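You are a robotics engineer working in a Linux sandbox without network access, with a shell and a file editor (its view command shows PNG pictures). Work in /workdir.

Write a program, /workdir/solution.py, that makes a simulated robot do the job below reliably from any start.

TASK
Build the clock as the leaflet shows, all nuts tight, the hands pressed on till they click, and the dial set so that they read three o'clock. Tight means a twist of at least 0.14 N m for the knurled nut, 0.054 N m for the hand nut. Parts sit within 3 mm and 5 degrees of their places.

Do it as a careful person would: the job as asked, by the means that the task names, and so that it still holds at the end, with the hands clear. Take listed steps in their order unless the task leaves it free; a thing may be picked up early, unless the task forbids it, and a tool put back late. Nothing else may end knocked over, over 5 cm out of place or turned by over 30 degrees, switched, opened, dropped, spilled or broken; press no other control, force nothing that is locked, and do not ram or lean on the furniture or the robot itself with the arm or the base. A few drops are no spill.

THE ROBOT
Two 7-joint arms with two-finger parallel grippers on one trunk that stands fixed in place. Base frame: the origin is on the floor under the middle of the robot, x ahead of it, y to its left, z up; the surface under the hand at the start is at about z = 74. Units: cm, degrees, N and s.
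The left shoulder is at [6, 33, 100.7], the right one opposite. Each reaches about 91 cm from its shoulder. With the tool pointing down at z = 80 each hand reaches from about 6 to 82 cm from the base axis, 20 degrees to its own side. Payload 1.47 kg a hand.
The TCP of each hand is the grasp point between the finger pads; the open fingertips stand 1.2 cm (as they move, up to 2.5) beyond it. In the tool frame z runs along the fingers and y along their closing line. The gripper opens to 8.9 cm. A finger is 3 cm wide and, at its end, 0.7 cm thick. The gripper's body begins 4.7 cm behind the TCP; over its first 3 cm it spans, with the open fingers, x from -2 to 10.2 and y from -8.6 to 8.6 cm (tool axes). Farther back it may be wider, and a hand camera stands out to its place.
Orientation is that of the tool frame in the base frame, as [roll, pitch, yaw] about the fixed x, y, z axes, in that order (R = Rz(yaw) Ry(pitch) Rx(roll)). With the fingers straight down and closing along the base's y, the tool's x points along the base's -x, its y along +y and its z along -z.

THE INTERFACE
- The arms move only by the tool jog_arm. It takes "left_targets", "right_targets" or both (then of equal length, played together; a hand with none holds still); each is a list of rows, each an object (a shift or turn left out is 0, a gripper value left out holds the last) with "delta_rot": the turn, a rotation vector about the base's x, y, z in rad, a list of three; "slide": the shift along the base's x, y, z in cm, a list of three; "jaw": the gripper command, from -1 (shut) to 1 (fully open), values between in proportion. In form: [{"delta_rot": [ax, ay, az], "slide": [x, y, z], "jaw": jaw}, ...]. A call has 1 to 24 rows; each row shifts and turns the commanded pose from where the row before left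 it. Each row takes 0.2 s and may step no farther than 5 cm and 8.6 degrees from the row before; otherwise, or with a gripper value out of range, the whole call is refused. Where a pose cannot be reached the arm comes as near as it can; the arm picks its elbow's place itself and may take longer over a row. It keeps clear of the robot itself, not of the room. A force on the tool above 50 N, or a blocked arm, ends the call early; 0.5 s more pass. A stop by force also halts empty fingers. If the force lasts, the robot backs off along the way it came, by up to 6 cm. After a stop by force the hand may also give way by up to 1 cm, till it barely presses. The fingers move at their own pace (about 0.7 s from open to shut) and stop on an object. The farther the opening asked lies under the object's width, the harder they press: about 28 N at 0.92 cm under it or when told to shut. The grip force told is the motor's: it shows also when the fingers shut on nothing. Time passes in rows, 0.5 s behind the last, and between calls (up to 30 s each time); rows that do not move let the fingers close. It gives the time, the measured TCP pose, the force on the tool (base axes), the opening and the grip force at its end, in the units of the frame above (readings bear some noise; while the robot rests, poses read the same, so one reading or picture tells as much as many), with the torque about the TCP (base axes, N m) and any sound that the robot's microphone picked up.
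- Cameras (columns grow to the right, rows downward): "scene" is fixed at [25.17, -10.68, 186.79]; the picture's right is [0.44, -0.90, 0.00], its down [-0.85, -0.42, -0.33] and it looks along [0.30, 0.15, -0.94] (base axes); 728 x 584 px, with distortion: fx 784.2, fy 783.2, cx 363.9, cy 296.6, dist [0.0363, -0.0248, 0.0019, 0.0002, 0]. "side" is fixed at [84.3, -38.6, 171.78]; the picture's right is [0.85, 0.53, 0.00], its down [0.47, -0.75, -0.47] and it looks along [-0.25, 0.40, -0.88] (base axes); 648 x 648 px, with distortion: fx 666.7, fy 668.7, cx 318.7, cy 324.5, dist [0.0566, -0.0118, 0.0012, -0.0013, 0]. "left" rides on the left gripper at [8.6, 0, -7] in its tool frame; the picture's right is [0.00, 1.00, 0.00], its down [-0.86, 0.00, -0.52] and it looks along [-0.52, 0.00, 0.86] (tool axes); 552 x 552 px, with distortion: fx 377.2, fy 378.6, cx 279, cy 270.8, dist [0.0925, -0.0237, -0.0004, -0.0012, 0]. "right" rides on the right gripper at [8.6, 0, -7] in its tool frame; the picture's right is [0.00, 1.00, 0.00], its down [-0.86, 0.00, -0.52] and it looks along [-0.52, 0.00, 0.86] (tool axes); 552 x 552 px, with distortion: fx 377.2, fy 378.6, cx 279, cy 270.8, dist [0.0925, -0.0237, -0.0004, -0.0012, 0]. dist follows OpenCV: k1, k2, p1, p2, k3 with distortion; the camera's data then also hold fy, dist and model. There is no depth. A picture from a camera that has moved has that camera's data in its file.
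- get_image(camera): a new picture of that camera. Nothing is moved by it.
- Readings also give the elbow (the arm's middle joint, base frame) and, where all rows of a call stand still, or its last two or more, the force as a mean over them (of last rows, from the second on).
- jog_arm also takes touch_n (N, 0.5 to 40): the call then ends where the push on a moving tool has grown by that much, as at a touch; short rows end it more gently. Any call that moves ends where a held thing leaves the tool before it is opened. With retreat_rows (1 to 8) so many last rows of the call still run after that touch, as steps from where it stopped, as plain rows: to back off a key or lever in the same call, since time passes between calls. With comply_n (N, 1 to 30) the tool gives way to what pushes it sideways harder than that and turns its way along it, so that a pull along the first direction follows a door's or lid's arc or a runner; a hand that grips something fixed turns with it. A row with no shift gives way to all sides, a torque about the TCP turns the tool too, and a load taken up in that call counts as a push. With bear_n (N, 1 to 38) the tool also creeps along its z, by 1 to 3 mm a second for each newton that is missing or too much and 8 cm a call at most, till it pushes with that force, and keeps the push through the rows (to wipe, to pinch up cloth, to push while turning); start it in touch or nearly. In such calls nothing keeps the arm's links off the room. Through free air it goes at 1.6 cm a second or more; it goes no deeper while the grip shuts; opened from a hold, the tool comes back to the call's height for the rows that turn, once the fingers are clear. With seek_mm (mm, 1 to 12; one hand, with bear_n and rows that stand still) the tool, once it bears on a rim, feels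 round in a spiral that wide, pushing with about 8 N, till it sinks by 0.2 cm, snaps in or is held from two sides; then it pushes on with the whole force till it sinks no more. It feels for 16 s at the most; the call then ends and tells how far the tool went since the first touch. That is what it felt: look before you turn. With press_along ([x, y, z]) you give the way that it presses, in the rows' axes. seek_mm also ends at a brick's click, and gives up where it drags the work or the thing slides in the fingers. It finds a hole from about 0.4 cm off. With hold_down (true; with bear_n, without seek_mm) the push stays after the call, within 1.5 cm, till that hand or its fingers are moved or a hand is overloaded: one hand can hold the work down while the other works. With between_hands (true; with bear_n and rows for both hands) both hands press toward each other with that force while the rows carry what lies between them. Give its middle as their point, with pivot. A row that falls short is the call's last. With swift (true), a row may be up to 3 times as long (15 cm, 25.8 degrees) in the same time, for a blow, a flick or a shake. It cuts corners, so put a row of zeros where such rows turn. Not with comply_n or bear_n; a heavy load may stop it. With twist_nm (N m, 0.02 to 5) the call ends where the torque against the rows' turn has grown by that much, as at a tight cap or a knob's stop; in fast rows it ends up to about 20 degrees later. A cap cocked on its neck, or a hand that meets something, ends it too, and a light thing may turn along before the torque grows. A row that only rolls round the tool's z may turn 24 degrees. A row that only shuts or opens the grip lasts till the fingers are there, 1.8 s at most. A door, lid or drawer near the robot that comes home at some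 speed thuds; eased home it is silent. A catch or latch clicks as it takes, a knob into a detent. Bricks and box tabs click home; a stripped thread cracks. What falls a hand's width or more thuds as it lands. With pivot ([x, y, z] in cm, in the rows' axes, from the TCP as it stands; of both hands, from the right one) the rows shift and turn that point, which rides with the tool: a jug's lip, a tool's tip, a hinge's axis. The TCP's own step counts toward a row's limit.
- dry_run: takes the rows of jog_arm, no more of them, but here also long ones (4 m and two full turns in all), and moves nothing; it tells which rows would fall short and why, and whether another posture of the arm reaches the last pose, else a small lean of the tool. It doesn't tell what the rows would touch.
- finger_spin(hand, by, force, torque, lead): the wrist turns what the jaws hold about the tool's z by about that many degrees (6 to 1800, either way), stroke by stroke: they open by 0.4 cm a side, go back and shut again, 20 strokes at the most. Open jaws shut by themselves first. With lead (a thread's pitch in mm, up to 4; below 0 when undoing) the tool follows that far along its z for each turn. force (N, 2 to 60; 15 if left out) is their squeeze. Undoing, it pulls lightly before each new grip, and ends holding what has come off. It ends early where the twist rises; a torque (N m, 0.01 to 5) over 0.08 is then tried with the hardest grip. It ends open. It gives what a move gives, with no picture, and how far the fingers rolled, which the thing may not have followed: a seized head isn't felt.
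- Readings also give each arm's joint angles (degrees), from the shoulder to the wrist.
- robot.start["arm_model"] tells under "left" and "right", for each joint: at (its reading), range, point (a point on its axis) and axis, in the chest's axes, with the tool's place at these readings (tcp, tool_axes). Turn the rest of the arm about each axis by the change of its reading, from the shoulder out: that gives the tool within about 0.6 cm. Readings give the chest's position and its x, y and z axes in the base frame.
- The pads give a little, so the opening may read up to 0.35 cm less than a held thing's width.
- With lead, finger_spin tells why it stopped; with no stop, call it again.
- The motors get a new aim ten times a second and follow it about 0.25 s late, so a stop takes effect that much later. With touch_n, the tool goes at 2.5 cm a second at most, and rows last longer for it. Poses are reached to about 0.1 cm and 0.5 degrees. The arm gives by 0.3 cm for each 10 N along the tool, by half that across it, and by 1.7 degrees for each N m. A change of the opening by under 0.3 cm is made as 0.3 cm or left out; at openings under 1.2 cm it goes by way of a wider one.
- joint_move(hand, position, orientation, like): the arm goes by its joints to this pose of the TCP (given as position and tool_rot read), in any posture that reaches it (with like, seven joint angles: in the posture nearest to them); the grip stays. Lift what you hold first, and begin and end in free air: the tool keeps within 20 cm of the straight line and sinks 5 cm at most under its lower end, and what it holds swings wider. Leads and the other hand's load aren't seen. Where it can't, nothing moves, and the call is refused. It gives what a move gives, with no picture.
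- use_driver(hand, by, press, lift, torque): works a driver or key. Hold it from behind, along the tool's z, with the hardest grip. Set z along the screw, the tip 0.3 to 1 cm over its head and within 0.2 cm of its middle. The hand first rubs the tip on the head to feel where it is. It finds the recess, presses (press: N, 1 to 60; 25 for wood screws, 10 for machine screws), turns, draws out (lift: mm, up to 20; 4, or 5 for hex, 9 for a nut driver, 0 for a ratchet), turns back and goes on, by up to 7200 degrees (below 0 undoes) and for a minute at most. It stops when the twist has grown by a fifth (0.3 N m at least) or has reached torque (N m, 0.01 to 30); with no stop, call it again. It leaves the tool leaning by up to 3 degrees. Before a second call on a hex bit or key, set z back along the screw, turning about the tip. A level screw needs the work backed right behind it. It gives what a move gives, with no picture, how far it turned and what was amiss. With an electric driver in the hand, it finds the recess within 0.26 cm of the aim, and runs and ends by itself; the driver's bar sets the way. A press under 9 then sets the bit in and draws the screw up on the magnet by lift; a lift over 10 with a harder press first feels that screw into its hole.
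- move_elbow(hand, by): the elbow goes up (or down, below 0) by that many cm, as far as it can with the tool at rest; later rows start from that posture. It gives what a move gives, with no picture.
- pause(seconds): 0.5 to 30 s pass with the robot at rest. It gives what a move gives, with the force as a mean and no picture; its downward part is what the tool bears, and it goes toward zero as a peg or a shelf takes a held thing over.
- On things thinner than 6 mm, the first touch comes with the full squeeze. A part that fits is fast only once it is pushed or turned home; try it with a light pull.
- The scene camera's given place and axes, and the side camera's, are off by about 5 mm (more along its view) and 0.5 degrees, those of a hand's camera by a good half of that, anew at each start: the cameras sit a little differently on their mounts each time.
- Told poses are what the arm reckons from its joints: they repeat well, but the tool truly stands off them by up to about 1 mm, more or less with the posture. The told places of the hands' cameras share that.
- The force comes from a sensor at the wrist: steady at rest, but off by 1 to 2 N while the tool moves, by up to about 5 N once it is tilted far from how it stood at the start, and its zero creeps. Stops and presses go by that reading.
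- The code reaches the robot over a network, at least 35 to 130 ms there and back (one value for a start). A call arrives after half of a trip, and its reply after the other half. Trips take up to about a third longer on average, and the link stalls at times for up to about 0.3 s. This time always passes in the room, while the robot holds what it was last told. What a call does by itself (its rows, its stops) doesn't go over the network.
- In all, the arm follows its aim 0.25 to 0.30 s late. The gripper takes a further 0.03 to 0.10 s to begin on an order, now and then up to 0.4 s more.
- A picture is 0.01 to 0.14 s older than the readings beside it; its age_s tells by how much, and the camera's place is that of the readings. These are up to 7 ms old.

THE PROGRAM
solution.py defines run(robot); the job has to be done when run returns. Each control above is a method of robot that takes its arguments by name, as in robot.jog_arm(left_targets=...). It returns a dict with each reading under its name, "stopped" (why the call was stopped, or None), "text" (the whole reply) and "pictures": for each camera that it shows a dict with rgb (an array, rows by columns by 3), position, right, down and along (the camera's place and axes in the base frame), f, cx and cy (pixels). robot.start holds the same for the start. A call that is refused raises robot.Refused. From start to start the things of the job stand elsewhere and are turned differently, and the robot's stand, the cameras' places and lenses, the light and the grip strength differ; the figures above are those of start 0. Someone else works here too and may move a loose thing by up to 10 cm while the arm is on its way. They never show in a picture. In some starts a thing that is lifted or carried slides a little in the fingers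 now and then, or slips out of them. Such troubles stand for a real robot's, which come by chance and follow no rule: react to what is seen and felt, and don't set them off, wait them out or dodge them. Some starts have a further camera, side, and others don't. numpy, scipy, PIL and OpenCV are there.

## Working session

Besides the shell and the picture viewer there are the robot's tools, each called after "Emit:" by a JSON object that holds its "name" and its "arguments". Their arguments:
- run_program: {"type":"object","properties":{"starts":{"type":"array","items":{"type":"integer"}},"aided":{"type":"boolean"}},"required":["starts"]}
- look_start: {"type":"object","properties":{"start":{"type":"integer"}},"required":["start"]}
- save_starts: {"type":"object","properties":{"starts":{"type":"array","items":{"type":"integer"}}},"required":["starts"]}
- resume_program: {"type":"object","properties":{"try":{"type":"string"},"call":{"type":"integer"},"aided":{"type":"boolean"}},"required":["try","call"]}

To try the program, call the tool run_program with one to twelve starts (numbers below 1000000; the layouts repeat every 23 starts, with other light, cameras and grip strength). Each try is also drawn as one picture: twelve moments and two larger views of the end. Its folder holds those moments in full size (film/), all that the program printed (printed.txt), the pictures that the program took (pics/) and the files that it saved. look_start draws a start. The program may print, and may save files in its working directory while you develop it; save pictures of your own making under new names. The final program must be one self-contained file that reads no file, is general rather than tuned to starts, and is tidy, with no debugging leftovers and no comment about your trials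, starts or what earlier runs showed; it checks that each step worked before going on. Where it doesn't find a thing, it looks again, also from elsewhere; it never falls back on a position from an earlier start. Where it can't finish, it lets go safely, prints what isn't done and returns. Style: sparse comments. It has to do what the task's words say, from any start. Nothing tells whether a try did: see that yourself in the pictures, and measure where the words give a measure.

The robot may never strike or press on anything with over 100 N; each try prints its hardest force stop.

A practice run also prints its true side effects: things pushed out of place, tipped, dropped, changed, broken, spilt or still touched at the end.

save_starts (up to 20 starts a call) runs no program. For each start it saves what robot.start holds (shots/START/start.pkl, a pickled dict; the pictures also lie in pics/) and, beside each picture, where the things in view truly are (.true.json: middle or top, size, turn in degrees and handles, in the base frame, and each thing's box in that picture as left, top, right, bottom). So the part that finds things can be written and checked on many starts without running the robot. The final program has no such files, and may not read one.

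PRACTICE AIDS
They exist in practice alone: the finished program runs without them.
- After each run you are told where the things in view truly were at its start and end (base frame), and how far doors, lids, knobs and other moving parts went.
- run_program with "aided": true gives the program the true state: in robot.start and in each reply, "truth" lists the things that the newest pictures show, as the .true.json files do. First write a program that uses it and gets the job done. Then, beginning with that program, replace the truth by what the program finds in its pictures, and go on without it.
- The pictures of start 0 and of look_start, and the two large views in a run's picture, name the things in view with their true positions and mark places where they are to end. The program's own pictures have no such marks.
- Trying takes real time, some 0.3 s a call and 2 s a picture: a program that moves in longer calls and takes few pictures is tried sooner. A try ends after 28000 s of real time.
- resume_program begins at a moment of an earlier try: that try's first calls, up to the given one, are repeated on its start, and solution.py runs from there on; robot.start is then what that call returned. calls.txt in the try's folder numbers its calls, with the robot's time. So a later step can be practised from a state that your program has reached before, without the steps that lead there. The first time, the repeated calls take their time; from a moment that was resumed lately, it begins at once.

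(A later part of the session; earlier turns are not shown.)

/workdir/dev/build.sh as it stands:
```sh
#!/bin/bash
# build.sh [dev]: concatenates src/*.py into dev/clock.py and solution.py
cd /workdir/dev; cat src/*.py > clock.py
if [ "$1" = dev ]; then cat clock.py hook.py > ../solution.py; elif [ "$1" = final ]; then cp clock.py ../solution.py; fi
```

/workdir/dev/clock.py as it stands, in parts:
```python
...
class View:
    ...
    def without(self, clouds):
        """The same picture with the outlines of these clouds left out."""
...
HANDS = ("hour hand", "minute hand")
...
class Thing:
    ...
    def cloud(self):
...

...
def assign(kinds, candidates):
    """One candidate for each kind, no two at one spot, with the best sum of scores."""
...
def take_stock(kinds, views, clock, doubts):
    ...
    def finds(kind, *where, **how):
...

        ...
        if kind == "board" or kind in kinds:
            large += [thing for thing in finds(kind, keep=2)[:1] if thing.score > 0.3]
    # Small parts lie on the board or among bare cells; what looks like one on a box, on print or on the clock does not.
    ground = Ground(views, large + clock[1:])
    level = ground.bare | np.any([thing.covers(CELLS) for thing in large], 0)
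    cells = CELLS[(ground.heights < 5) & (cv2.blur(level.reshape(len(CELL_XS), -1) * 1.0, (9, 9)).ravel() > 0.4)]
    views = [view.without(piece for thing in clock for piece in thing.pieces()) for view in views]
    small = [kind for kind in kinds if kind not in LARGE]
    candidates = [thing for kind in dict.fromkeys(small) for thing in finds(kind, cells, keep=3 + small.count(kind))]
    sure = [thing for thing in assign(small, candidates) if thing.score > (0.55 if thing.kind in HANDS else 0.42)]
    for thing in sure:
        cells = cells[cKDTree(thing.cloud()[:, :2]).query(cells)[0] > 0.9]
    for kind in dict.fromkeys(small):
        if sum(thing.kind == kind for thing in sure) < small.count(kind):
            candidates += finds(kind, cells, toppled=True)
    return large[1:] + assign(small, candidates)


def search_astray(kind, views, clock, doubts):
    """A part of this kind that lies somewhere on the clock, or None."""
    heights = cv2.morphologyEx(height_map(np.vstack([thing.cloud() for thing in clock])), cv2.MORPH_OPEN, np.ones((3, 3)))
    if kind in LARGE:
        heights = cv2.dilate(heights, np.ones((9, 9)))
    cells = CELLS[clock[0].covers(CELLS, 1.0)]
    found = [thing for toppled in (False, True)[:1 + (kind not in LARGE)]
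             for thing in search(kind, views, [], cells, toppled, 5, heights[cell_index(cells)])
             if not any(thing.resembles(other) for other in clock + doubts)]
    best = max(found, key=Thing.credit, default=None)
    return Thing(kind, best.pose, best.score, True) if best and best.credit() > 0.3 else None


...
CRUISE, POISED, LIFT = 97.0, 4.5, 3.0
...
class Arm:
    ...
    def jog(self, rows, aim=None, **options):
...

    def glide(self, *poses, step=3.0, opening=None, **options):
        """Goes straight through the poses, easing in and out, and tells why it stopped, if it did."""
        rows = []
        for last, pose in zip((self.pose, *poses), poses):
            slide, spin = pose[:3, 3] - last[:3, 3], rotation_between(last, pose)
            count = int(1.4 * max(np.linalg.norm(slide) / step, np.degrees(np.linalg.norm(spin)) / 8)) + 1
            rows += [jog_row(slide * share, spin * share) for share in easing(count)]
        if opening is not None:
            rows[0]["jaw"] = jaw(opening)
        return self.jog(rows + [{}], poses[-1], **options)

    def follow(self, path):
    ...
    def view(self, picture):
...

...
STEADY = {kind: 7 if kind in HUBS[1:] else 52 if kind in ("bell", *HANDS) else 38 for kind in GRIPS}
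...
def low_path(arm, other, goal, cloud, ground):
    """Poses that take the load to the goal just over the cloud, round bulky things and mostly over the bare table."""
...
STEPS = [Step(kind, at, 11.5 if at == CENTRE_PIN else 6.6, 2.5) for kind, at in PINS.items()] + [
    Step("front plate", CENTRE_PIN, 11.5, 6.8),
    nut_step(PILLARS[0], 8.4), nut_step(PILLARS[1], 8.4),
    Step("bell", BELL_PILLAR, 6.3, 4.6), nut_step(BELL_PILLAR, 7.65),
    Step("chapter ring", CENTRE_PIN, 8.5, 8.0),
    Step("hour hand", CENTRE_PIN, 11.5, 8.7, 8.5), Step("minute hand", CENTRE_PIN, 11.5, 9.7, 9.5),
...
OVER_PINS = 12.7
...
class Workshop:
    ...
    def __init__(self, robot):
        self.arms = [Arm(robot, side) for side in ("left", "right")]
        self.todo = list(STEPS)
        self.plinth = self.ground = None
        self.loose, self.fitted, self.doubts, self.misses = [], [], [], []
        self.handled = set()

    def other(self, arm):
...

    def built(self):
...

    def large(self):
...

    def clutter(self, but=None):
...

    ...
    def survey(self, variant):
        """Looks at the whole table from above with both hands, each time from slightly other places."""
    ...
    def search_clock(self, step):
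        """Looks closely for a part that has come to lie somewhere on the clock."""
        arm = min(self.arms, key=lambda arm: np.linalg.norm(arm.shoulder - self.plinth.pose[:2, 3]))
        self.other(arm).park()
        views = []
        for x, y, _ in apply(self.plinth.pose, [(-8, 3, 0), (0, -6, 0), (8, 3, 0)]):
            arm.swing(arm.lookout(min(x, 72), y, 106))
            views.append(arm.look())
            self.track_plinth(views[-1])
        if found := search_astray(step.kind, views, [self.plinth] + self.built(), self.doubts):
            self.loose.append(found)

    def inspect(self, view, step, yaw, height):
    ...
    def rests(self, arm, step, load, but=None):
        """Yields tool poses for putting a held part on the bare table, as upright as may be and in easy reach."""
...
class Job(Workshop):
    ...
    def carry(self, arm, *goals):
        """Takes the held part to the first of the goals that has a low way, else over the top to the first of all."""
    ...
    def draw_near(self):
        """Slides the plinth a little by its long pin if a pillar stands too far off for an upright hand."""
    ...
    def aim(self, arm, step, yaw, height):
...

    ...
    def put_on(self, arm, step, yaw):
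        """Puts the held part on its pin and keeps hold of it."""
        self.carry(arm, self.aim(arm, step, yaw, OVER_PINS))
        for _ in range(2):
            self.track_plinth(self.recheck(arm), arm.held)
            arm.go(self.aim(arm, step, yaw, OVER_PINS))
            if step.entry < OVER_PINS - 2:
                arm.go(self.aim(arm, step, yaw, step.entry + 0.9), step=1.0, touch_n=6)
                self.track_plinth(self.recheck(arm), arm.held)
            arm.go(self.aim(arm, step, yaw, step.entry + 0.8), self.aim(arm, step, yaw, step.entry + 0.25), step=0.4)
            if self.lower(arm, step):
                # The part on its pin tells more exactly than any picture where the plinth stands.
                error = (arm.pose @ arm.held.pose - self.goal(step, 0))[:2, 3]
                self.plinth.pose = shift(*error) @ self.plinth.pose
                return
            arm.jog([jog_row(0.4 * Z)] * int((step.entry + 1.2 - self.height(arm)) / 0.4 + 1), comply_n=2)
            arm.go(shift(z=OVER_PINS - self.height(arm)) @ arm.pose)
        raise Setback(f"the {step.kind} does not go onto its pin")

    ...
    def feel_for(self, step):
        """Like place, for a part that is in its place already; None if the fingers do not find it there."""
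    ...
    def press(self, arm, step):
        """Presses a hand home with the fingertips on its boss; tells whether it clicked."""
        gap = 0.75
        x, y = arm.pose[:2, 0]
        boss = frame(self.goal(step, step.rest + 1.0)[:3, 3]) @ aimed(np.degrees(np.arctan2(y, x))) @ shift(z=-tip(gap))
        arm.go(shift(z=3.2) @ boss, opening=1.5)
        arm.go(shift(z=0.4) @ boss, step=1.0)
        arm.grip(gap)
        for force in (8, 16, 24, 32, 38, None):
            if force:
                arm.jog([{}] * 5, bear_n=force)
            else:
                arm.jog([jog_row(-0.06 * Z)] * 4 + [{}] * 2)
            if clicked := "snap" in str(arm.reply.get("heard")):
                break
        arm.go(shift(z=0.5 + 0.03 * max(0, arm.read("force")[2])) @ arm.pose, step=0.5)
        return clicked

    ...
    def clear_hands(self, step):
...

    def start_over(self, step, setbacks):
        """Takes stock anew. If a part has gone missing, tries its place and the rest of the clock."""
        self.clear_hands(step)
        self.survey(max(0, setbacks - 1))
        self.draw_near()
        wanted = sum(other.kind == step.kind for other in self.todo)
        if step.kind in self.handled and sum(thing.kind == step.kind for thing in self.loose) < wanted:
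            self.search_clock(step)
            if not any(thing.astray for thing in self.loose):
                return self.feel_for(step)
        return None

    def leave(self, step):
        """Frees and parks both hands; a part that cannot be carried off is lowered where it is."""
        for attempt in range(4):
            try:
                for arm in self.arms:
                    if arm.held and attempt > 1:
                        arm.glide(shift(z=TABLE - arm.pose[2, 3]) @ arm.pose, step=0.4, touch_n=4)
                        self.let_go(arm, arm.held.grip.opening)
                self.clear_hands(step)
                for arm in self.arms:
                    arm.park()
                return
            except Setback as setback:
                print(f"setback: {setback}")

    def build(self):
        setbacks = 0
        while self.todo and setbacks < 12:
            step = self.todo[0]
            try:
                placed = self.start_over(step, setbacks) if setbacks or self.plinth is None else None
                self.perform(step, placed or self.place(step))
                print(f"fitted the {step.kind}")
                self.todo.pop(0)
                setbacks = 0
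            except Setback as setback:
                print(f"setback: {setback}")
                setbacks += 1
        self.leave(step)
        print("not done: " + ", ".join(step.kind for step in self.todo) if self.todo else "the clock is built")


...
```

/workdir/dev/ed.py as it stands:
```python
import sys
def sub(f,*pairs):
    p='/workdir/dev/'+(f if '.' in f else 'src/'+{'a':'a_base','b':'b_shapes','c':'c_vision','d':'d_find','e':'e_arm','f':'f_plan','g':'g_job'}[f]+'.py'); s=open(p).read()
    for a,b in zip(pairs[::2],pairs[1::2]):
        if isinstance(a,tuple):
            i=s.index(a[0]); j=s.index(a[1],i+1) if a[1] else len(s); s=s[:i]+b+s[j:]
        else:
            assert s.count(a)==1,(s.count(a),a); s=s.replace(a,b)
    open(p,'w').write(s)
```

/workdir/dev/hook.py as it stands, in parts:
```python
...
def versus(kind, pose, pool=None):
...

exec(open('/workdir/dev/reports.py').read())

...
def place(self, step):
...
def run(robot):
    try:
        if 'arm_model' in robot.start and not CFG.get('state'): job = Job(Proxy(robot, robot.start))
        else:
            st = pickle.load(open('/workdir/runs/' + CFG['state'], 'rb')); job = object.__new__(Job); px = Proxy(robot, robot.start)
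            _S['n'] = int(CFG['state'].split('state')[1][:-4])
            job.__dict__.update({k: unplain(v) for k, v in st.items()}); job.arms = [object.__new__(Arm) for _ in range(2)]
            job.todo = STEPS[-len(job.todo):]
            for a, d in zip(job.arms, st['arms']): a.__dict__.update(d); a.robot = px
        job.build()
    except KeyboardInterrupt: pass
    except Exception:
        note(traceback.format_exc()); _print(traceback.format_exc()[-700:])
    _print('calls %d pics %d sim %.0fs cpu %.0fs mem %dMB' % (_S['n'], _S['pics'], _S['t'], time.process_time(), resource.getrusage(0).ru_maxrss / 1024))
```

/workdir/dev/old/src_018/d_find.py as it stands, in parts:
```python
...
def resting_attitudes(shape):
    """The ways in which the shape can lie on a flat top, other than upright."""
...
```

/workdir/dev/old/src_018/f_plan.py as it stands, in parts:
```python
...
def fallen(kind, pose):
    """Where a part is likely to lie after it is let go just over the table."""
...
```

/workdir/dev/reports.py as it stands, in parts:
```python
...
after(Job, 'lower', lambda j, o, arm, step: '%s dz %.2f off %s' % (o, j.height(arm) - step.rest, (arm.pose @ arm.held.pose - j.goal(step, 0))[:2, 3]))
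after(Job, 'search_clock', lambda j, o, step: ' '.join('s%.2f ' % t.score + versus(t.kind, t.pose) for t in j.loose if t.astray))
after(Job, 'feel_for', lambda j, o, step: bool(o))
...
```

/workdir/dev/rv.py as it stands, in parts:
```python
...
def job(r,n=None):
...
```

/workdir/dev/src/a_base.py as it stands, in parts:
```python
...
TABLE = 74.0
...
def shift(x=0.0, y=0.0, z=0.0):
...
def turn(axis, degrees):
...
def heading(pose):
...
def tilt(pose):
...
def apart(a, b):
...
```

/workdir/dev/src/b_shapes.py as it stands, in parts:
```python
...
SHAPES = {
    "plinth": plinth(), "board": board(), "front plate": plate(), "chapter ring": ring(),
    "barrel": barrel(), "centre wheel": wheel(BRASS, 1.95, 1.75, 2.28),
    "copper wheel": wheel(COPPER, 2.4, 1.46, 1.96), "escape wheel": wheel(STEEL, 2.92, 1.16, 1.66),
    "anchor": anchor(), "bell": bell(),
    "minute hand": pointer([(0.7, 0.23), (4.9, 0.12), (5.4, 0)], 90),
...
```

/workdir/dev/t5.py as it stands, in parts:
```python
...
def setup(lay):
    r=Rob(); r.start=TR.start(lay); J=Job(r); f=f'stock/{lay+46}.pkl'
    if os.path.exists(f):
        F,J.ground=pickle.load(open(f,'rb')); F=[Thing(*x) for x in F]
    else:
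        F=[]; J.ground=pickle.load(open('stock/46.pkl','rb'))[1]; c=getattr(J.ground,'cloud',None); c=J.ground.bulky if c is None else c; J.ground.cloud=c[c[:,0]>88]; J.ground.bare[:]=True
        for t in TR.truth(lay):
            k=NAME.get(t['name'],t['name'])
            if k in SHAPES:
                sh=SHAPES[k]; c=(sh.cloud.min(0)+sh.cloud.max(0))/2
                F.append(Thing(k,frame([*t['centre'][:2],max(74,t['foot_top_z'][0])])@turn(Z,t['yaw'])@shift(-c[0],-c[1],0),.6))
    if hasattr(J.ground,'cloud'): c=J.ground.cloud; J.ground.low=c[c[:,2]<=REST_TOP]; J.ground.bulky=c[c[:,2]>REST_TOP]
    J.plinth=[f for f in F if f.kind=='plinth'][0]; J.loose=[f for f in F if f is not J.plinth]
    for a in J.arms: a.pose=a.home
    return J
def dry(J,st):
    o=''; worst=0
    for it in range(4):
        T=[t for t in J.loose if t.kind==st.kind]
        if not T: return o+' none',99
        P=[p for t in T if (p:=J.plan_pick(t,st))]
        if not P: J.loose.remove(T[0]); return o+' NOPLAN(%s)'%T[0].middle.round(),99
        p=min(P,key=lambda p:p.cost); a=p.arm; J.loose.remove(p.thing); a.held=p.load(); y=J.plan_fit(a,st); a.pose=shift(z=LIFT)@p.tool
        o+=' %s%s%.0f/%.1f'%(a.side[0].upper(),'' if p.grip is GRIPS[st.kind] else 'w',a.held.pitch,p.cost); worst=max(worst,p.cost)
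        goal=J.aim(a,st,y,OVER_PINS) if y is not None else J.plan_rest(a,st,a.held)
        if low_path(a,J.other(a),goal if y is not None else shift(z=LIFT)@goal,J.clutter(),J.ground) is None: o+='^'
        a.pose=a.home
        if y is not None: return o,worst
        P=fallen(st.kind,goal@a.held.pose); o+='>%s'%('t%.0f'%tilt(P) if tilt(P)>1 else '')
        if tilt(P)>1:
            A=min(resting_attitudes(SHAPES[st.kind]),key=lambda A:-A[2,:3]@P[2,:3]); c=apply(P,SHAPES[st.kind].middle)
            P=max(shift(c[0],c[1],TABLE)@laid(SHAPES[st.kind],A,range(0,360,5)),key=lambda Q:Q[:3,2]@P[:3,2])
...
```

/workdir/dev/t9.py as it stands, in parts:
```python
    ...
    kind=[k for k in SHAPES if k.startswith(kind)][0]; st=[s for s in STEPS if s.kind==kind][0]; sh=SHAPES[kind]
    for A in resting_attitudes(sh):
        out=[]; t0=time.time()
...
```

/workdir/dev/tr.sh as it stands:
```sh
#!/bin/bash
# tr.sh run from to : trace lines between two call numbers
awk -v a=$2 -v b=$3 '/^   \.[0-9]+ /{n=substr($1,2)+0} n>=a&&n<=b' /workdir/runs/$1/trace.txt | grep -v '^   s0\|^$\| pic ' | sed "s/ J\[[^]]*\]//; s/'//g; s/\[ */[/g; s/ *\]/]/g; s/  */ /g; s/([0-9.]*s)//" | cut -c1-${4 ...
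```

```bash
cd /workdir/dev; python - <<'EOF'
from ed import sub
sub('t5.py',
("        goal=J.aim(a,st,y,OVER_PINS) if","        a.pose=a.home\n        if y is not None: return"),
"""        G=[J.aim(a,st,y,OVER_PINS)] if y is not None else list(islice(J.rests(a,st,a.held),8))
        if y is None: G=[shift(z=LIFT)@g for g in G if abs(g[2,2]-G[0][2,2])<.01]
        goal=next((g for g in G if low_path(a,J.other(a),g,J.clutter(),J.ground) is not None),None)
        if goal is None: o+='^'; goal=G[0]
        goal=shift(z=-LIFT)@goal
""",
"P=fallen(st.kind,goal@a.held.pose);","P=goal@a.held.pose; P=shift(*P[:2,3],TABLE)@turn(Z,heading(P)) if tilt(P)<=STEADY[st.kind] else P;",
"resting_attitudes(SHAPES[st.kind])","SHAPES[st.kind].attitudes")
sub('t9.py',"resting_attitudes(sh)","sh.attitudes")
EOF
export OMP_NUM_THREADS=1; (python t5.py $(seq 0 11) > /tmp/a.txt 2>&1 &  python t5.py $(seq 12 22) > /tmp/b.txt 2>&1; wait); cat /tmp/a.txt /tmp/b.txt | sed 's/knurut/nut/g' | cut -c1-260
```

```text
0 [58.  6.] 7s nut R0/7.2> L0/1.4
1 [63.  3.] 7s nut R10/7.9> L0/1.6; hournd L0/5.6; minund none; handut R20/8.5> R0/0.8
2 [58.  4.] 8s nut R0/7.2> L0/1.9
3 [62. -3.] 6s nut NOPLAN([79.  8. 75.]); minund L10/8.8> L0/1.0
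4 [64. -3.] 8s anchor R10/5.2; hournd L10/8.7> L0/1.0; handut R10/7.9> L0/0.8
5 [63.  9.] 8s centel L40/11.0> L0/1.3; hournd L10/8.3> L0/1.3; minund L0/5.0
6 [46.  7.] 8s hournd L10/8.7> L0/1.0; minund L10/8.4> L0/0.8
7 [ 65. -11.] 11s coppel L0/7.2> R0/2.7; escael L0/7.2> R0/2.8; anchor L0/7.3> R0/3.7; nut R20/8.6> L0/0.4; nut L60/12.0> L0/0.8; hournd L-10/8.2> R0/1.0
8 [38. -5.] 6s escael L-30/9.8> L0/2.7
9 [ 58. -12.] 6s 
10 [57. -6.] 6s bellll L20/8.9> R0/1.7
11 [64. -4.] 14s coppel R-40/10.8> L0/2.6; anchor L10/6.6; nut R0/7.2> L0/7.2> L0/7.2> L0/7.2> STUCK; bellll L40/10.9> R0/1.8; hournd L10/8.4> L0/1.2
12 [56.  1.] 6s 
13 [62. -9.] 6s coppel L-10/8.0; anchor R-10/6.9; minund L0/5.4
14 [56. -1.] 7s barrel L20/8.5> L10/2.1; anchor Lw-90/28.3>t48 Lw60/12.1> R0/2.6
15 [ 52. -16.] 7s coppel R10/5.4; handut L20/8.5> R0/0.8
16 [58.  1.] 5s 
17 [61. -8.] 7s anchor L-10/8.5> R0/3.6
18 [37. -4.] 5s nut R10/7.9> L0/0.4; nut NOPLAN([ 79. -14.  75.])
19 [55.  9.] 6s anchor L10/5.6
20 [41. -4.] 7s bellll L-30/9.6> L0/1.4
21 [54. -9.] 6s barrel L-30/10.1> L10/2.3; centel L30/9.2> L0/1.3; nut none; minund L0/5.4
22 [59.  5.] 7s nut R0/7.2> L0/1.5
```

```bash
cd /workdir/dev; echo '{"nospin": true}' > cfg.json; ./build.sh dev
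```

```text
(no output)
```

Emit:
{"name": "run_program", "arguments": {"starts": [60,53,72,82], "aided": true}}

```text
start 60: the program ran to its end; ended at 797 s after 514 calls; force stops 0; side effects: none; picture: runs/019_start60/film.png
truly, at the start (base frame, cm): clock plinth middle [55.8, -0.9, 79.7], turned -107.0 degrees; spring barrel middle [83.5, 30.2, 76.1], turned 16.0 degrees; centre wheel middle [69.3, 18.0, 76.1], turned -161.0 degrees; copper wheel middle [29.3, 11.5, 76.1], turned -178.0 degrees; escape wheel middle [40.2, 8.3, 76.1], turned 110.0 degrees; clock anchor middle [76.6, 31.5, 75.1], turned -164.0 degrees; front plate middle [38.1, -35.3, 75.7], turned 170.0 degrees; chapter ring middle [62.7, -29.9, 75.5], turned -103.0 degrees; clock bell middle [69.7, 41.5, 74.9], turned 129.0 degrees; knurled nut middle [71.0, 29.3, 74.6], turned -123.0 degrees; knurled nut middle [68.5, -19.4, 74.6], turned -164.0 degrees; hour hand middle [70.6, 11.9, 74.5], turned -82.0 degrees; minute hand middle [75.2, 34.0, 74.5], turned 101.0 degrees; hand nut middle [71.1, -4.9, 74.5], turned 105.0 degrees; knurled nut middle [43.1, -42.5, 74.6], turned -45.0 degrees; wheel board middle [56.1, 31.0, 75.2], turned -90.0 degrees
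truly, at the end (base frame, cm): clock plinth middle [55.8, -0.9, 79.7], turned -107.0 degrees; spring barrel middle [55.4, 2.9, 78.6], turned -49.0 degrees; centre wheel middle [54.4, -0.4, 78.6], turned -71.0 degrees; copper wheel middle [51.8, -2.0, 78.6], turned 176.0 degrees; escape wheel middle [52.1, -4.7, 78.6], turned 172.0 degrees; clock anchor middle [54.4, -5.4, 78.6], turned -107.0 degrees; front plate middle [54.4, -0.4, 81.6], turned -107.0 degrees; chapter ring middle [54.5, -0.3, 82.1], turned -106.0 degrees; clock bell middle [62.7, 6.2, 79.5], turned 112.0 degrees; knurled nut middle [56.6, 7.0, 82.4], turned 113.0 degrees; knurled nut middle [52.1, -7.9, 82.4], turned -121.0 degrees; hour hand middle [53.9, -1.9, 83.0], turned -106.0 degrees; minute hand middle [56.6, -1.2, 84.0], turned -108.0 degrees; hand nut middle [54.4, -0.4, 85.6], turned 68.0 degrees; knurled nut middle [62.6, 6.2, 81.6], turned -62.0 degrees; plate rest middle [47.1, -28.7, 74.7], turned -113.0 degrees
truly, parts that move: casket lid turns from 0 (shut) to 100 (open) degrees: -0 at the start, -0 to -0 on the way, -0 at the end
[80 125s] setback: the centre wheel slipped out of the fingers
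[195 310s] setback: the anchor slipped out of the fingers
[514 797s] the clock is built
calls 514 pics 130 sim 797s cpu 63s mem 318MB

start 53: the program ran to its end; ended at 1074 s after 671 calls; force stops 0; side effects: none; picture: runs/019_start53/film.png
truly, at the start (base frame, cm): clock plinth middle [65.1, -11.1, 79.7], turned -63.0 degrees; spring barrel middle [61.5, 15.2, 77.1], turned 0.0 degrees; centre wheel middle [78.0, 19.0, 76.1], turned 174.0 degrees; copper wheel middle [56.0, 33.4, 76.1], turned 136.0 degrees; escape wheel middle [65.1, 29.3, 76.1], turned 123.0 degrees; clock anchor middle [75.6, 28.7, 76.1], turned 176.0 degrees; front plate middle [45.7, -35.2, 75.6], turned -15.0 degrees; chapter ring middle [68.6, -40.0, 75.5], turned -104.0 degrees; clock bell middle [47.6, 1.9, 74.9], turned 0.0 degrees; knurled nut middle [90.3, 18.1, 74.6], turned -101.0 degrees; knurled nut middle [50.0, -22.4, 74.6], turned -30.0 degrees; hour hand middle [77.2, 34.4, 74.5], turned 137.0 degrees; minute hand middle [37.1, 14.2, 74.5], turned 3.0 degrees; hand nut middle [76.9, -28.5, 74.5], turned -116.0 degrees; knurled nut middle [84.5, -40.4, 74.6], turned 2.0 degrees; plate rest middle [53.3, -38.1, 74.7], turned -76.0 degrees
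truly, at the end (base frame, cm): clock plinth middle [64.8, -11.2, 79.7], turned -63.0 degrees; spring barrel middle [61.9, -8.8, 78.6], turned -33.0 degrees; centre wheel middle [63.5, -11.9, 78.6], turned 103.0 degrees; copper wheel middle [62.7, -14.7, 78.6], turned -177.0 degrees; escape wheel middle [64.8, -16.5, 78.6], turned -152.0 degrees; clock anchor middle [67.0, -15.3, 78.6], turned -62.0 degrees; front plate middle [63.5, -11.8, 81.6], turned 117.0 degrees; chapter ring middle [63.6, -11.8, 82.1], turned -63.0 degrees; clock bell middle [64.9, -1.3, 79.5], turned -64.0 degrees; knurled nut middle [64.9, -1.3, 81.6], turned 145.0 degrees; knurled nut middle [67.0, -18.8, 82.4], turned 56.0 degrees; hour hand middle [64.2, -13.2, 83.0], turned -62.0 degrees; minute hand middle [65.6, -10.8, 84.0], turned -64.0 degrees; hand nut middle [63.5, -11.9, 85.6], turned -89.0 degrees; knurled nut middle [60.0, -4.9, 82.4], turned -132.0 degrees; plate rest middle [53.3, -38.1, 74.7], turned -76.0 degrees
truly, parts that move: casket lid turns from 0 (shut) to 100 (open) degrees: -0 at the start, -0 to -0 on the way, -0 at the end
[437 731s] setback: the right arm did not get through: stopped in row 3 (right hand): the held thing left the tool; the commanded pose is now the measured one
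[470 783s] setback: the hour hand is not where it was seen
[500 819s] setback: the hour hand cannot be grasped where it lies
[529 870s] setback: the hour hand is not where it was seen
[671 1074s] the clock is built
calls 671 pics 172 sim 1074s cpu 79s mem 316MB

start 72: the program ran to its end; ended at 1032 s after 666 calls; force stops 0; side effects: none; picture: runs/019_start72/film.png
truly, at the start (base frame, cm): clock plinth middle [62.1, -2.7, 79.7], turned -90.0 degrees; spring barrel middle [72.7, 42.7, 76.1], turned -170.0 degrees; centre wheel middle [73.7, 2.8, 76.1], turned 92.0 degrees; copper wheel middle [64.9, 45.7, 76.1], turned -84.0 degrees; escape wheel middle [80.1, 36.7, 76.1], turned -137.0 degrees; clock anchor middle [63.8, 32.7, 77.1], turned 100.0 degrees; front plate middle [70.1, -38.3, 75.7], turned -8.0 degrees; chapter ring middle [69.1, -27.1, 75.5], turned -84.0 degrees; clock bell middle [45.6, 19.8, 74.9], turned -69.0 degrees; knurled nut middle [74.7, 17.9, 74.6], turned 81.0 degrees; knurled nut middle [66.9, -36.3, 74.7], turned 24.0 degrees; hour hand middle [73.8, 28.4, 74.5], turned -17.0 degrees; minute hand middle [78.4, 23.9, 74.5], turned 88.0 degrees; hand nut middle [45.4, 1.4, 74.5], turned 169.0 degrees; knurled nut middle [45.7, -33.3, 74.6], turned 83.0 degrees; plate rest middle [55.9, -30.3, 74.7], turned -70.0 degrees
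truly, at the end (base frame, cm): clock plinth middle [61.8, -2.9, 79.7], turned -90.0 degrees; spring barrel middle [60.3, 0.6, 78.6], turned 114.0 degrees; centre wheel middle [60.3, -2.9, 78.6], turned 15.0 degrees; copper wheel middle [58.3, -5.1, 78.6], turned -9.0 degrees; escape wheel middle [59.4, -7.6, 78.6], turned 144.0 degrees; clock anchor middle [61.9, -7.6, 78.6], turned -89.0 degrees; front plate middle [60.3, -3.0, 81.6], turned 90.0 degrees; chapter ring middle [60.4, -2.9, 82.1], turned -90.0 degrees; clock bell middle [66.3, 5.9, 79.5], turned -60.0 degrees; knurled nut middle [60.3, -10.7, 82.4], turned 131.0 degrees; knurled nut middle [66.3, 5.9, 81.6], turned -93.0 degrees; hour hand middle [60.3, -4.5, 83.0], turned -90.0 degrees; minute hand middle [62.7, -2.9, 84.0], turned -89.0 degrees; hand nut middle [60.3, -2.9, 85.6], turned -170.0 degrees; knurled nut middle [60.3, 4.9, 82.4], turned 4.0 degrees; plate rest middle [55.9, -30.3, 74.7], turned -70.0 degrees
truly, parts that move: casket lid turns from 0 (shut) to 100 (open) degrees: -0 at the start, -0 to -0 on the way, -0 at the end
[82 135s] setback: the copper wheel is not where it was seen
[290 462s] setback: the knurled nut cannot be grasped where it lies
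[424 674s] setback: the left arm did not get through: stopped in row 3 (left hand): the held thing left the tool; the commanded pose is now the measured one
[457 724s] setback: the hour hand is not where it was seen
[490 772s] setback: the hour hand is not where it was seen
[666 1032s] the clock is built
calls 666 pics 179 sim 1032s cpu 83s mem 316MB

start 82: the program ran to its end; ended at 675 s after 410 calls; force stops 0; side effects: none; picture: runs/019_start82/film.png
truly, at the start (base frame, cm): clock plinth middle [62.2, -9.2, 79.7], turned -14.0 degrees; spring barrel middle [34.8, 27.8, 76.8], turned -91.0 degrees; centre wheel middle [63.1, 46.4, 76.1], turned 170.0 degrees; copper wheel middle [70.9, 10.0, 75.6], turned 139.0 degrees; escape wheel middle [53.1, 7.0, 76.1], turned -154.0 degrees; clock anchor middle [39.4, 9.2, 74.9], turned -18.0 degrees; front plate middle [58.0, -44.8, 75.4], turned -160.0 degrees; chapter ring middle [66.9, -29.3, 75.5], turned -91.0 degrees; clock bell middle [66.4, 21.1, 74.9], turned 93.0 degrees; knurled nut middle [71.6, 6.7, 74.6], turned 53.0 degrees; knurled nut middle [35.3, -24.7, 74.6], turned 23.0 degrees; hour hand middle [55.6, 41.9, 74.5], turned 99.0 degrees; minute hand middle [61.3, 27.0, 74.5], turned 6.0 degrees; hand nut middle [57.1, -32.3, 74.5], turned 163.0 degrees; knurled nut middle [60.9, -47.3, 74.7], turned -167.0 degrees; wheel board middle [45.6, 25.0, 75.2], turned -69.0 degrees
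truly, at the end (base frame, cm): clock plinth middle [62.2, -9.2, 79.7], turned -14.0 degrees; spring barrel middle [58.5, -9.8, 78.6], turned 100.0 degrees; centre wheel middle [61.8, -10.6, 78.6], turned 150.0 degrees; copper wheel middle [63.5, -13.1, 78.6], turned -54.0 degrees; escape wheel middle [66.2, -12.6, 78.6], turned -177.0 degrees; clock anchor middle [66.8, -10.2, 78.6], turned -14.0 degrees; front plate middle [61.9, -10.6, 81.6], turned 166.0 degrees; chapter ring middle [61.9, -10.6, 82.1], turned -14.0 degrees; clock bell middle [54.8, -2.7, 79.5], turned 29.0 degrees; knurled nut middle [54.3, -8.8, 82.4], turned 101.0 degrees; knurled nut middle [69.4, -12.5, 82.4], turned 138.0 degrees; hour hand middle [63.4, -11.0, 83.0], turned -14.0 degrees; minute hand middle [62.5, -8.3, 84.0], turned -15.0 degrees; hand nut middle [61.9, -10.6, 85.6], turned -172.0 degrees; knurled nut middle [54.7, -2.7, 81.6], turned 100.0 degrees; wheel board middle [45.6, 25.0, 75.2], turned -69.0 degrees
truly, parts that move: casket lid turns from 0 (shut) to 100 (open) degrees: -0 at the start, -0 to -0 on the way, -0 at the end
[410 675s] the clock is built
calls 410 pics 96 sim 675s cpu 41s mem 319MB
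```

```bash
cd /workdir/dev;  ./tr.sh 019_start53 418 440 190 | head -40; ./tr.sh 019_start53 440 580 170 | grep -v "jog_a\|joint"; grep "hour hand at" ../runs/019_start53/trace.txt | grep "^   s" 
```

```text
 .418 699s jog_a r6 p[47.95 -15.07 79.85] F[-0.3 -0.4 -0.5] w1.41 
 .419 702s jog_a r13 p[60.76 -31.51 79.06] F[-0.1 -0.2 -0.6] w1.41 
 .420 706s jog_a r12 p[63.87 -11.64 89.55] F[0. -0.4 -0.3] w1.41 
 .421 707s jog_a r2 p[63.86 -11.66 89.55] F[-0.3 -0.4 -0.4] w1.41 
recheck: slid 0.00 hour hand at [63.77 -11.76 86.7] y-63 t0 | err [-0.02 -0.24 0.] y0.3 true tilt 0 foot 86.6
track_plinth: s0.52 plinth at [65.01 -11.19 73.97] y-63 t0 | err [-0.09 -0.09 0.02] y-0.5 true tilt 0 foot 74.0
 .423 708s jog_a r2 p[63.7 -11.71 89.55] F[-0.3 -0.3 -0.4] w1.41 
 .424 710s jog_a r5 p[63.69 -11.74 88.55] F[-0.1 -0.3 -0.3] w1.41 
 .425 714s jog_a r21 {comply_n: 2, bear_n: 4} p[63.76 -11.85 85.52] F[-0.7 -0.9 2.] w1.41 
 .426 716s jog_a r3 {comply_n: 2, bear_n: 4} p[63.77 -11.85 85.51] F[-1.4 -0.9 3.8] w1.41 
lower: True dz 0.03 off [0.12 -0.01]
 .427 717s jog_a r1 p[63.75 -11.85 85.51] F[-0.2 -0.2 -0.2] w2.31 
 .428 719s jog_a r5 p[63.75 -11.81 87.29] F[-0.2 -0.2 -0.3] w2.31 
 .429 720s jog_a r3 p[63.68 -11.8 90.2] F[-0.5 -0.3 -0.2] w4.51 
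inspect: s0.57 dz -0.09 yaw -0.7 hour hand at [63.71 -11.91 82.57] y-64 t0 | err [-0.02 -0.21 -0.03] y-0.2 true tilt 0 foot 82.6
 .431 721s jog_a r2 p[63.93 -11.75 89.35] F[-0.4 -0.2 -0.2] w1.52 
 .432 723s jog_a r5 p[63.89 -11.74 86.54] F[-0.3 -0.3 -0.2] w1.52 
 .433 724s jog_a r1 p[63.84 -11.79 86.55] F[-2.7 -1.3 0.6] w0.68 
 .434 726s jog_a r5 {bear_n: 8} p[63.89 -11.82 86.11] F[-6. -3.1 7.3] w0.73 
 .435 728s jog_a r5 {bear_n: 16} p[63.92 -11.81 86.09] F[-10.7 -4.5 16.5] w0.79 
 .436 729s jog_a r5 {bear_n: 24} p[63.84 -11.87 86.03] F[-16.9 -6.4 23.8] w0.53 HEARD snap
 .437 731s jog_a r5 p[63.91 -11.81 86.03] F[-2.2 -1. 0.6] w0.84 STOP stopped in row 3 (right hand): the held thing left the tool; the commanded pose is now the measured one 
## setback: the right arm did not get through: stopped in row 3 (right hand): the held thing left the tool; the commanded pose is now the measured one
 .438 732s jog_a r1 p[64. -11.85 86.01] F[-0.4 -0.4 -0.5] w1.85 
 .439 734s jog_a r6 p[63.97 -11.78 88.99] F[-0.4 -0.1 -0.5] w1.85 
 .440 735s jog_a r6 p[63.98 -11.81 96.98] F[-0.2 -0.4 -0.4] w1.85 
survey: 
=== hour hand (call 467, 767s, cpu 45)
plan_pick: cost 5.7 right direct True w1.4 pitch 0 lean 20
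## setback: the hour hand is not where it was seen
survey: 
=== hour hand (call 500, 819s, cpu 53)
plan_pick: None
## setback: the hour hand cannot be grasped where it lies
survey: 
=== hour hand (call 526, 853s, cpu 63)
plan_pick: cost 1.6 right direct True w1.4 pitch 0 lean 0
## setback: the hour hand is not where it was seen
survey: 
track_plinth: s0.54 plinth at [65.08 -11.14 73.97] y-63 t0 | err [-0.02 -0.04 0.02] y-0.5 true tilt 0 foot 74.0
track_plinth: s0.49 plinth at [65.06 -11.15 73.99] y-63 t0 | err [-0.04 -0.05 0.04] y-0.5 true tilt 0 foot 74.0
track_plinth: s0.53 plinth at [65.08 -11.14 73.97] y-63 t0 | err [-0.02 -0.04 0.02] y-0.3 true tilt 0 foot 74.0
search_clock: s0.64 hour hand at [63.7 -11.85 82.35] y-64 t0 | err [-0.01 -0.14 -0.15] y0.4 true tilt 0 foot 82.5
=== hour hand (call 565, 924s, cpu 75)
plan_pick: cost 2.2 right direct True w1.4 pitch 0 lean 0
track: True s0.67 hour hand at [63.7 -11.9 82.35] y-64 t0 | err [-0.02 -0.19 -0.15] y0.3 true tilt 0 foot 82.5
track: True s0.66 hour hand at [63.7 -11.92 82.41] y-64 t0 | err [-0.01 -0.21 -0.09] y0.4 true tilt 0 foot 82.5
gauge: s0.60 inhand [-0.02 0.01 2.82] lean 0.0 hour hand at [63.64 -11.9 82.44] y-63 t0 | err [-0.06 -0.19 -0.06] y0.8 true tilt 0 foot 82.5
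recheck: slid 0.00 hour hand at [63.59 -11.86 86.67] y-63 t0 | err [-0.31 -0.45 -0.03] y-14.2 true tilt 0 foot 86.7
track_plinth: s0.38 plinth at [64.86 -11.29 73.96] y-63 t0 | err [0.06 -0.09 0.01] y0.1 true tilt 0 foot 74.0
   s0.71 hour hand at [78.3  33.41 74.  ] y137 t0 | err [-0.03  0.07  0.  ] y-0.4 true tilt 0 foot 74.0
   s0.35 hour hand at [37.09 16.96 74.24] y-87 t20 | err [-11.3   28.99   0.16] y-162.4 true tilt 0 foot 74.0
   s0.49 hour hand at [36.99 16.65 75.15] y-109 t120 | err [-11.61  28.77   0.04] y176.2 true tilt 0 foot 74.0
   s0.24 hour hand at [36.91 15.26 74.  ] y-80 t0 | err [-11.13  27.33   0.  ] y-155.2 true tilt 0 foot 74.0
```

```bash
cd /workdir/dev;  ./tr.sh 019_start72 408 427 190 | head -40; ./tr.sh 019_start72 427 560 170 | grep -v "jog_a\|joint"; grep "hour hand at" ../runs/019_start72/trace.txt | grep "^   s" 
```

```text
 .408 648s jog_a l2 p[60.78 -2.71 89.61] F[0.9 -0.5 0.] w1.40 
 .409 650s jog_a l5 p[60.73 -2.74 88.61] F[1. -0.6 -0.1] w1.40 
 .410 655s jog_a l21 {comply_n: 2, bear_n: 4} p[60.66 -2.88 86.42] F[0.8 -0.7 0.4] w1.40 
 .411 657s jog_a l7 {comply_n: 2, bear_n: 4} p[60.69 -2.93 85.73] F[0.6 -0.7 4.1] w1.40 
 .412 658s jog_a l3 {comply_n: 2, bear_n: 4} p[60.69 -2.93 85.72] F[0.9 -0.9 3.9] w1.40 
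lower: True dz 0.09 off [0.05 -0.14]
 .413 659s jog_a l1 p[60.59 -2.86 85.46] F[0.9 -0.5 0.4] w2.32 
 .414 660s jog_a l5 p[60.7 -2.88 87.47] F[0.9 -0.4 0.3] w2.32 
 .415 662s jog_a l3 p[60.64 -2.82 90.3] F[1. -0.5 0.3] w4.51 
inspect: s0.61 dz -0.08 yaw 0.2 hour hand at [60.6 -2.78 82.69] y-90 t0 | err [0.01 -0.03 0.09] y0.3 true tilt 0 foot 82.6
 .417 663s jog_a l2 p[60.73 -2.89 89.37] F[0.9 -0.5 0.6] w1.51 
 .418 664s jog_a l5 p[60.73 -2.91 86.5] F[0.9 -0.2 0.4] w1.51 
 .419 666s jog_a l1 p[60.73 -2.91 86.51] F[1.1 -0.2 0.4] w0.84 
 .420 668s jog_a l5 {bear_n: 8} p[60.66 -3.02 86.18] F[-3. 1.6 8.9] w0.48 
 .421 669s jog_a l5 {bear_n: 16} p[60.66 -3.02 86.17] F[-6.5 4. 15.9] w0.48 
 .422 671s jog_a l5 {bear_n: 24} p[60.66 -3.05 86.15] F[-10.4 6.7 24.] w0.48 
 .423 672s jog_a l5 {bear_n: 32} p[60.67 -3.01 86.07] F[-14.6 8.8 31.2] w0.53 HEARD snap
 .424 674s jog_a l6 p[60.79 -3.03 86.08] F[-0.4 0.1 2.5] w0.81 STOP stopped in row 3 (left hand): the held thing left the tool; the commanded pose is now the measured one 
## setback: the left arm did not get through: stopped in row 3 (left hand): the held thing left the tool; the commanded pose is now the measured one
 .425 675s jog_a l1 p[60.91 -3.05 86.04] F[0.8 -0.4 0.2] w1.79 
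 .426 677s jog_a l6 p[60.85 -3.04 89.05] F[1.2 -0.6 0.2] w1.79 
 .427 679s jog_a l6 p[59.52 -2.17 96.95] F[0.9 -0.5 0.3] w1.79 
survey: 
=== hour hand (call 454, 709s, cpu 58)
plan_pick: cost 1.0 left direct True w1.4 pitch 0 lean 0
## setback: the hour hand is not where it was seen
survey: 
=== hour hand (call 487, 759s, cpu 66)
plan_pick: cost 14.0 left direct False w1.4 pitch 50 lean 50
## setback: the hour hand is not where it was seen
survey: 
track_plinth: s0.54 plinth at [62.34 -2.63 73.99] y-90 t0 | err [0.24 0.17 0.04] y0.3 true tilt 0 foot 74.0
track_plinth: s0.51 plinth at [62.36 -2.67 74.] y-90 t0 | err [0.26 0.13 0.05] y0.1 true tilt 0 foot 74.0
track_plinth: s0.51 plinth at [62.35 -2.64 73.96] y-90 t0 | err [0.25 0.16 0.01] y0.2 true tilt 0 foot 74.0
search_clock: s0.61 hour hand at [60.78 -2.64 82.43] y-90 t0 | err [0.19 0.11 -0.07] y0.5 true tilt 0 foot 82.5
=== hour hand (call 526, 821s, cpu 78)
plan_pick: cost 2.2 right direct True w1.4 pitch 0 lean 0
track: True s0.69 hour hand at [60.79 -2.67 82.38] y-90 t0 | err [0.19 0.08 -0.12] y0.0 true tilt 0 foot 82.5
track: True s0.69 hour hand at [60.83 -2.7 82.48] y-90 t0 | err [0.23 0.05 -0.02] y-0.1 true tilt 0 foot 82.5
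gauge: s0.49 inhand [-0.04 -0. 2.82] lean 0.0 hour hand at [60.8 -2.71 82.51] y-89 t0 | err [0.22 0.04 0.01] y0.5 true tilt 0 foot 82.5
recheck: slid 0.00 hour hand at [60.84 -2.59 86.63] y-89 t0 | err [0.36 0.06 0.03] y2.6 true tilt 1 foot 86.6
track_plinth: s0.49 plinth at [62.01 -2.85 73.92] y-90 t0 | err [0.21 0.05 -0.03] y-0.0 true tilt 0 foot 74.0
lower: True dz 0.14 off [-0.03 -0.11]
inspect: s0.67 dz 0.07 yaw -4.0 hour hand at [60.55 -2.82 82.7] y-94 t0 | err [0.24 0.04 0.1] y0.0 true tilt 0 foot 82.6
inspect: s0.66 dz 0.02 yaw -0.6 hour hand at [60.5 -2.88 82.65] y-91 t0 | err [0.28 0.07 0.05] y-0.6 true tilt 0 foot 82.6
   s0.75 hour hand at [72.37 28.93 74.  ] y-17 t0 | err [0.06 0.08 0.  ] y0.1 true tilt 0 foot 74.0
   s0.75 hour hand at [72.36 28.92 74.  ] y-17 t0 | err [0.05 0.08 0.  ] y0.3 true tilt 0 foot 74.0
   s0.75 hour hand at [72.35 28.95 74.  ] y-17 t0 | err [0.04 0.1  0.  ] y0.2 true tilt 0 foot 74.0
   s0.30 hour hand at [76.   24.11 74.  ] y-3 t0 | err [ 3.75 -4.37  0.  ] y13.7 true tilt 0 foot 74.0
   s0.31 hour hand at [79.15 23.93 74.  ] y178 t0 | err [ 3.8 -4.4  0. ] y-165.3 true tilt 0 foot 74.0
```

```bash
cd /workdir/dev; grep -h -B1 -A4 "bear_n': 8}" ../runs/01[5679]*/trace.txt | grep "bear_n" | sed "s/ J\[[^]]*\]//; s/'//g; s/\[ */[/g; s/ *\]/]/g; s/  */ /g" | grep snap | cut -c1-110 | awk '{print $5,$6,$10,$11,$12,$13}' | paste - - - ; ls ../runs/019_start53/state*
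```

```text
{bear_n: 32} F[-14.4 -11.4 32.5] w0.81	{bear_n: 24} F[-9.6 7.1 24.8] w0.73	{bear_n: 16} F[-3.7 1.3 14.5] w0.83
{bear_n: 24} F[-10.9 4.5 24.1] w0.67	{bear_n: 24} F[-8.3 6.5 23.6] w0.48	{bear_n: 16} F[-4.1 5.7 17.2] w0.48
{bear_n: 16} F[-6. 3.6 15.7] w0.67	{bear_n: 24} F[-9. 9.1 23.] w0.78	{bear_n: 16} F[-2.7 1.5 13.4] w0.77
{bear_n: 24} F[-11.7 -4.8 23.7] w0.99	{bear_n: 24} F[-7.7 -3.7 23.1] w0.48	{bear_n: 16} F[-3.5 -2.5 14.2] w0.77
{bear_n: 38} F[-15. 11.9 36.9] w0.48	{bear_n: 24} F[-11. 5.2 23.8] w0.67	{bear_n: 24} F[-10.1 6.4 24.] w0.70
{bear_n: 24} F[-9. 7.7 24.3] w0.97	{bear_n: 32} F[-14.2 8.1 31.9] w0.48	{bear_n: 24} F[-16.9 -6.4 23.8] w0.53
{bear_n: 24} F[-9.6 -3.6 23.3] w0.88	{bear_n: 16} F[-5.2 -2. 15.2] w0.48	{bear_n: 24} F[-5.5 3.8 22.2] w0.84
{bear_n: 32} F[-13.6 7.6 31.6] w0.47	{bear_n: 32} F[-14.6 8.8 31.2] w0.53	{bear_n: 24} F[-11.1 -7.4 24.3] w0.48
{bear_n: 16} F[-3.7 3. 14.7] w0.48	{bear_n: 16} F[-7.1 -2.1 15.6] w0.67	{bear_n: 16} F[-9.5 7.5 15.1] w0.48
../runs/019_start53/state116.pkl
../runs/019_start53/state160.pkl
../runs/019_start53/state205.pkl
../runs/019_start53/state229.pkl
../runs/019_start53/state253.pkl
../runs/019_start53/state28.pkl
../runs/019_start53/state295.pkl
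../runs/019_start53/state320.pkl
../runs/019_start53/state362.pkl
../runs/019_start53/state387.pkl
../runs/019_start53/state467.pkl
../runs/019_start53/state500.pkl
../runs/019_start53/state51.pkl
../runs/019_start53/state526.pkl
../runs/019_start53/state565.pkl
../runs/019_start53/state608.pkl
../runs/019_start53/state644.pkl
../runs/019_start53/state74.pkl
```

```bash
cd /workdir/dev; cat > e2.py <<'EOF'
from ed import sub
sub('e',
'''        return self.jog(rows + [{}], poses[-1], **options)
''','''        stopped = self.jog(rows + [{}], poses[-1], **options)
        if "left the tool" in str(stopped):
            # No part is held: the fingers only came off something that they had been touching.
            return self.glide(poses[-1], step=step, opening=opening, **options)
        return stopped
''')
sub('d',
('''    candidates = [thing for kind in dict.fromkeys(small)''','''def search_astray'''),
'''    candidates = [thing for kind in dict.fromkeys(small) for thing in finds(kind, cells, keep=3 + small.count(kind))]
    sure = [thing for thing in assign(small, candidates) if thing.score > (0.55 if thing.kind in HANDS else 0.42)]
    # The others are looked for in all attitudes, with the sure ones blanked out.
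    for thing in sure:
        small.remove(thing.kind)
        cells = cells[cKDTree(thing.cloud()[:, :2]).query(cells)[0] > 0.7]
    views = [view.without(thing.cloud() for thing in sure) for view in views]
    candidates = [thing for kind in dict.fromkeys(small) for toppled in (False, True)
                  for thing in finds(kind, cells, toppled, keep=2 + small.count(kind))]
    return large[1:] + sure + assign(small, candidates)


''')
sub('g',
'''        self.handled = set()
''','''        self.handled, self.brought = set(), False
''',
'''        """Looks closely for a part that has come to lie somewhere on the clock."""''',
'''        """Looks closely for a part that has come to lie somewhere on the clock, and returns it or None."""''',
'''        if found := search_astray(step.kind, views, [self.plinth] + self.built(), self.doubts):
            self.loose.append(found)
''','''        return search_astray(step.kind, views, [self.plinth] + self.built(), self.doubts)
''',
'''        self.carry(arm, self.aim(arm, step, yaw, OVER_PINS))
''','''        self.carry(arm, self.aim(arm, step, yaw, OVER_PINS))
        self.brought = True
''',
'''arm.jog([{}] * 5, bear_n=force)''','''arm.jog([{}] * 5, bear_n=force, comply_n=3)''',
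('''        """Takes stock anew. If a part''','''    def leave('''),
'''        """Takes stock anew. If the part may be on the clock, looks there, and takes hold of it if it is in its place."""
        self.clear_hands(step)
        self.survey(max(0, setbacks - 1))
        self.draw_near()
        wanted = sum(other.kind == step.kind for other in self.todo)
        missing = step.kind in self.handled and sum(thing.kind == step.kind for thing in self.loose) < wanted
        if not (missing or self.brought):
            return None
        found = self.search_clock(step)
        if found and (apart(found.pose, self.goal(step, step.rest)) > 0.9 or tilt(found.pose) > 12):
            self.loose.append(found)
            return None
        placed = self.feel_for(step) if found or missing else None
        self.brought = placed is not None
        return placed

''',
'''                setbacks = 0
            except''','''                setbacks, self.brought = 0, False
            except''')
sub('reports.py',"' '.join('s%.2f ' % t.score + versus(t.kind, t.pose) for t in j.loose if t.astray)","o and 's%.2f ' % o.score + versus(o.kind, o.pose)")
sub('hook.py',"            job.todo = STEPS[-len(job.todo):]\n","            job.todo = STEPS[-len(job.todo):]; job.brought = False\n")
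EOF
python e2.py; echo '{"nospin": true, "state": "019_start53/state387.pkl", "until": 13}' > cfg.json; ./build.sh dev; cat ts.py; grep -n "=== " ../runs/019_start53/trace.txt
```

```text
# inventory on surveys of runs: ts.py RUN[:firstpic] ...
from rv import *
def stock(r,n0=0):
    N=[n for n in pics(r) if n>=n0][:12]; V=[pic(r,n) for n in N]; T=all_truth(V); t0=time.time()
    J=job(r,n0)
    if not n0: J.fitted=[]; J.todo=STEPS
    J.find_plinth(V); C=[J.plinth]+J.built(); F=take_stock([s.kind for s in J.todo],V,C,[]); t1=time.time(); out=[]
    J.loose=F; J.ground=Ground(V,C+F); F=F+C[:1]; used=[]
    for t in T:
        k=t['kind']
        if k not in SHAPES or (t['centre'][2]>78 and k!='plinth'): continue
        sh=SHAPES[k]; c=(sh.cloud.min(0)+sh.cloud.max(0))/2
        G=sorted([f for f in F if f.kind==k],key=lambda f:np.linalg.norm(apply(f.pose,c)-t['centre']))
        if not G or np.linalg.norm(apply(G[0].pose,c)-t['centre'])>4: out.append(k+' MISSING'); continue
        f=G[0]; used.append(f); e=np.linalg.norm(apply(f.pose,c)-t['centre']); y=wrap(heading(f.pose)-t['yaw'],sh.period) if sh.period else 0
        if e>.45 or abs(y)>3 or abs(tilt(f.pose)-t['tilt'])>3 or f.score<.45 or t['tilt']>20: out.append('%s s%.2f e%.1f y%.0f t%.0f/%s'%(k[:8],f.score,e,y,tilt(f.pose),t['tilt']))
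    out+=['FALSE %s s%.2f %s'%(f.kind,f.score,f.middle.round()) for f in F if f not in used]
    print(r,n0,'%.0fs'%(t1-t0),'; '.join(out),flush=True); return J,V
if __name__=='__main__':
  for a in sys.argv[1:]:
    r,_,n=a.partition(':'); J,V=stock(r,int(n or 0))
    if not n: pickle.dump(([(f.kind,f.pose,f.score) for f in [J.plinth]+J.loose],J.ground),open('stock/%d.pkl'%(int(r.split('start')[1])%23+46),'wb'))
47:=== barrel (call 28, 33s, cpu 13)
83:=== centre wheel (call 51, 80s, cpu 14)
117:=== copper wheel (call 74, 121s, cpu 15)
176:=== escape wheel (call 116, 192s, cpu 17)
237:=== anchor (call 160, 269s, cpu 19)
299:=== front plate (call 205, 348s, cpu 21)
334:=== knurled nut (call 229, 391s, cpu 22)
373:=== knurled nut (call 253, 425s, cpu 24)
434:=== bell (call 295, 493s, cpu 27)
472:=== knurled nut (call 320, 534s, cpu 28)
536:=== chapter ring (call 362, 605s, cpu 31)
574:=== hour hand (call 387, 642s, cpu 33)
675:=== hour hand (call 467, 767s, cpu 45)
718:=== hour hand (call 500, 819s, cpu 53)
754:=== hour hand (call 526, 853s, cpu 63)
806:=== hour hand (call 565, 924s, cpu 75)
863:=== minute hand (call 608, 984s, cpu 76)
914:=== hand nut (call 644, 1037s, cpu 78)
```

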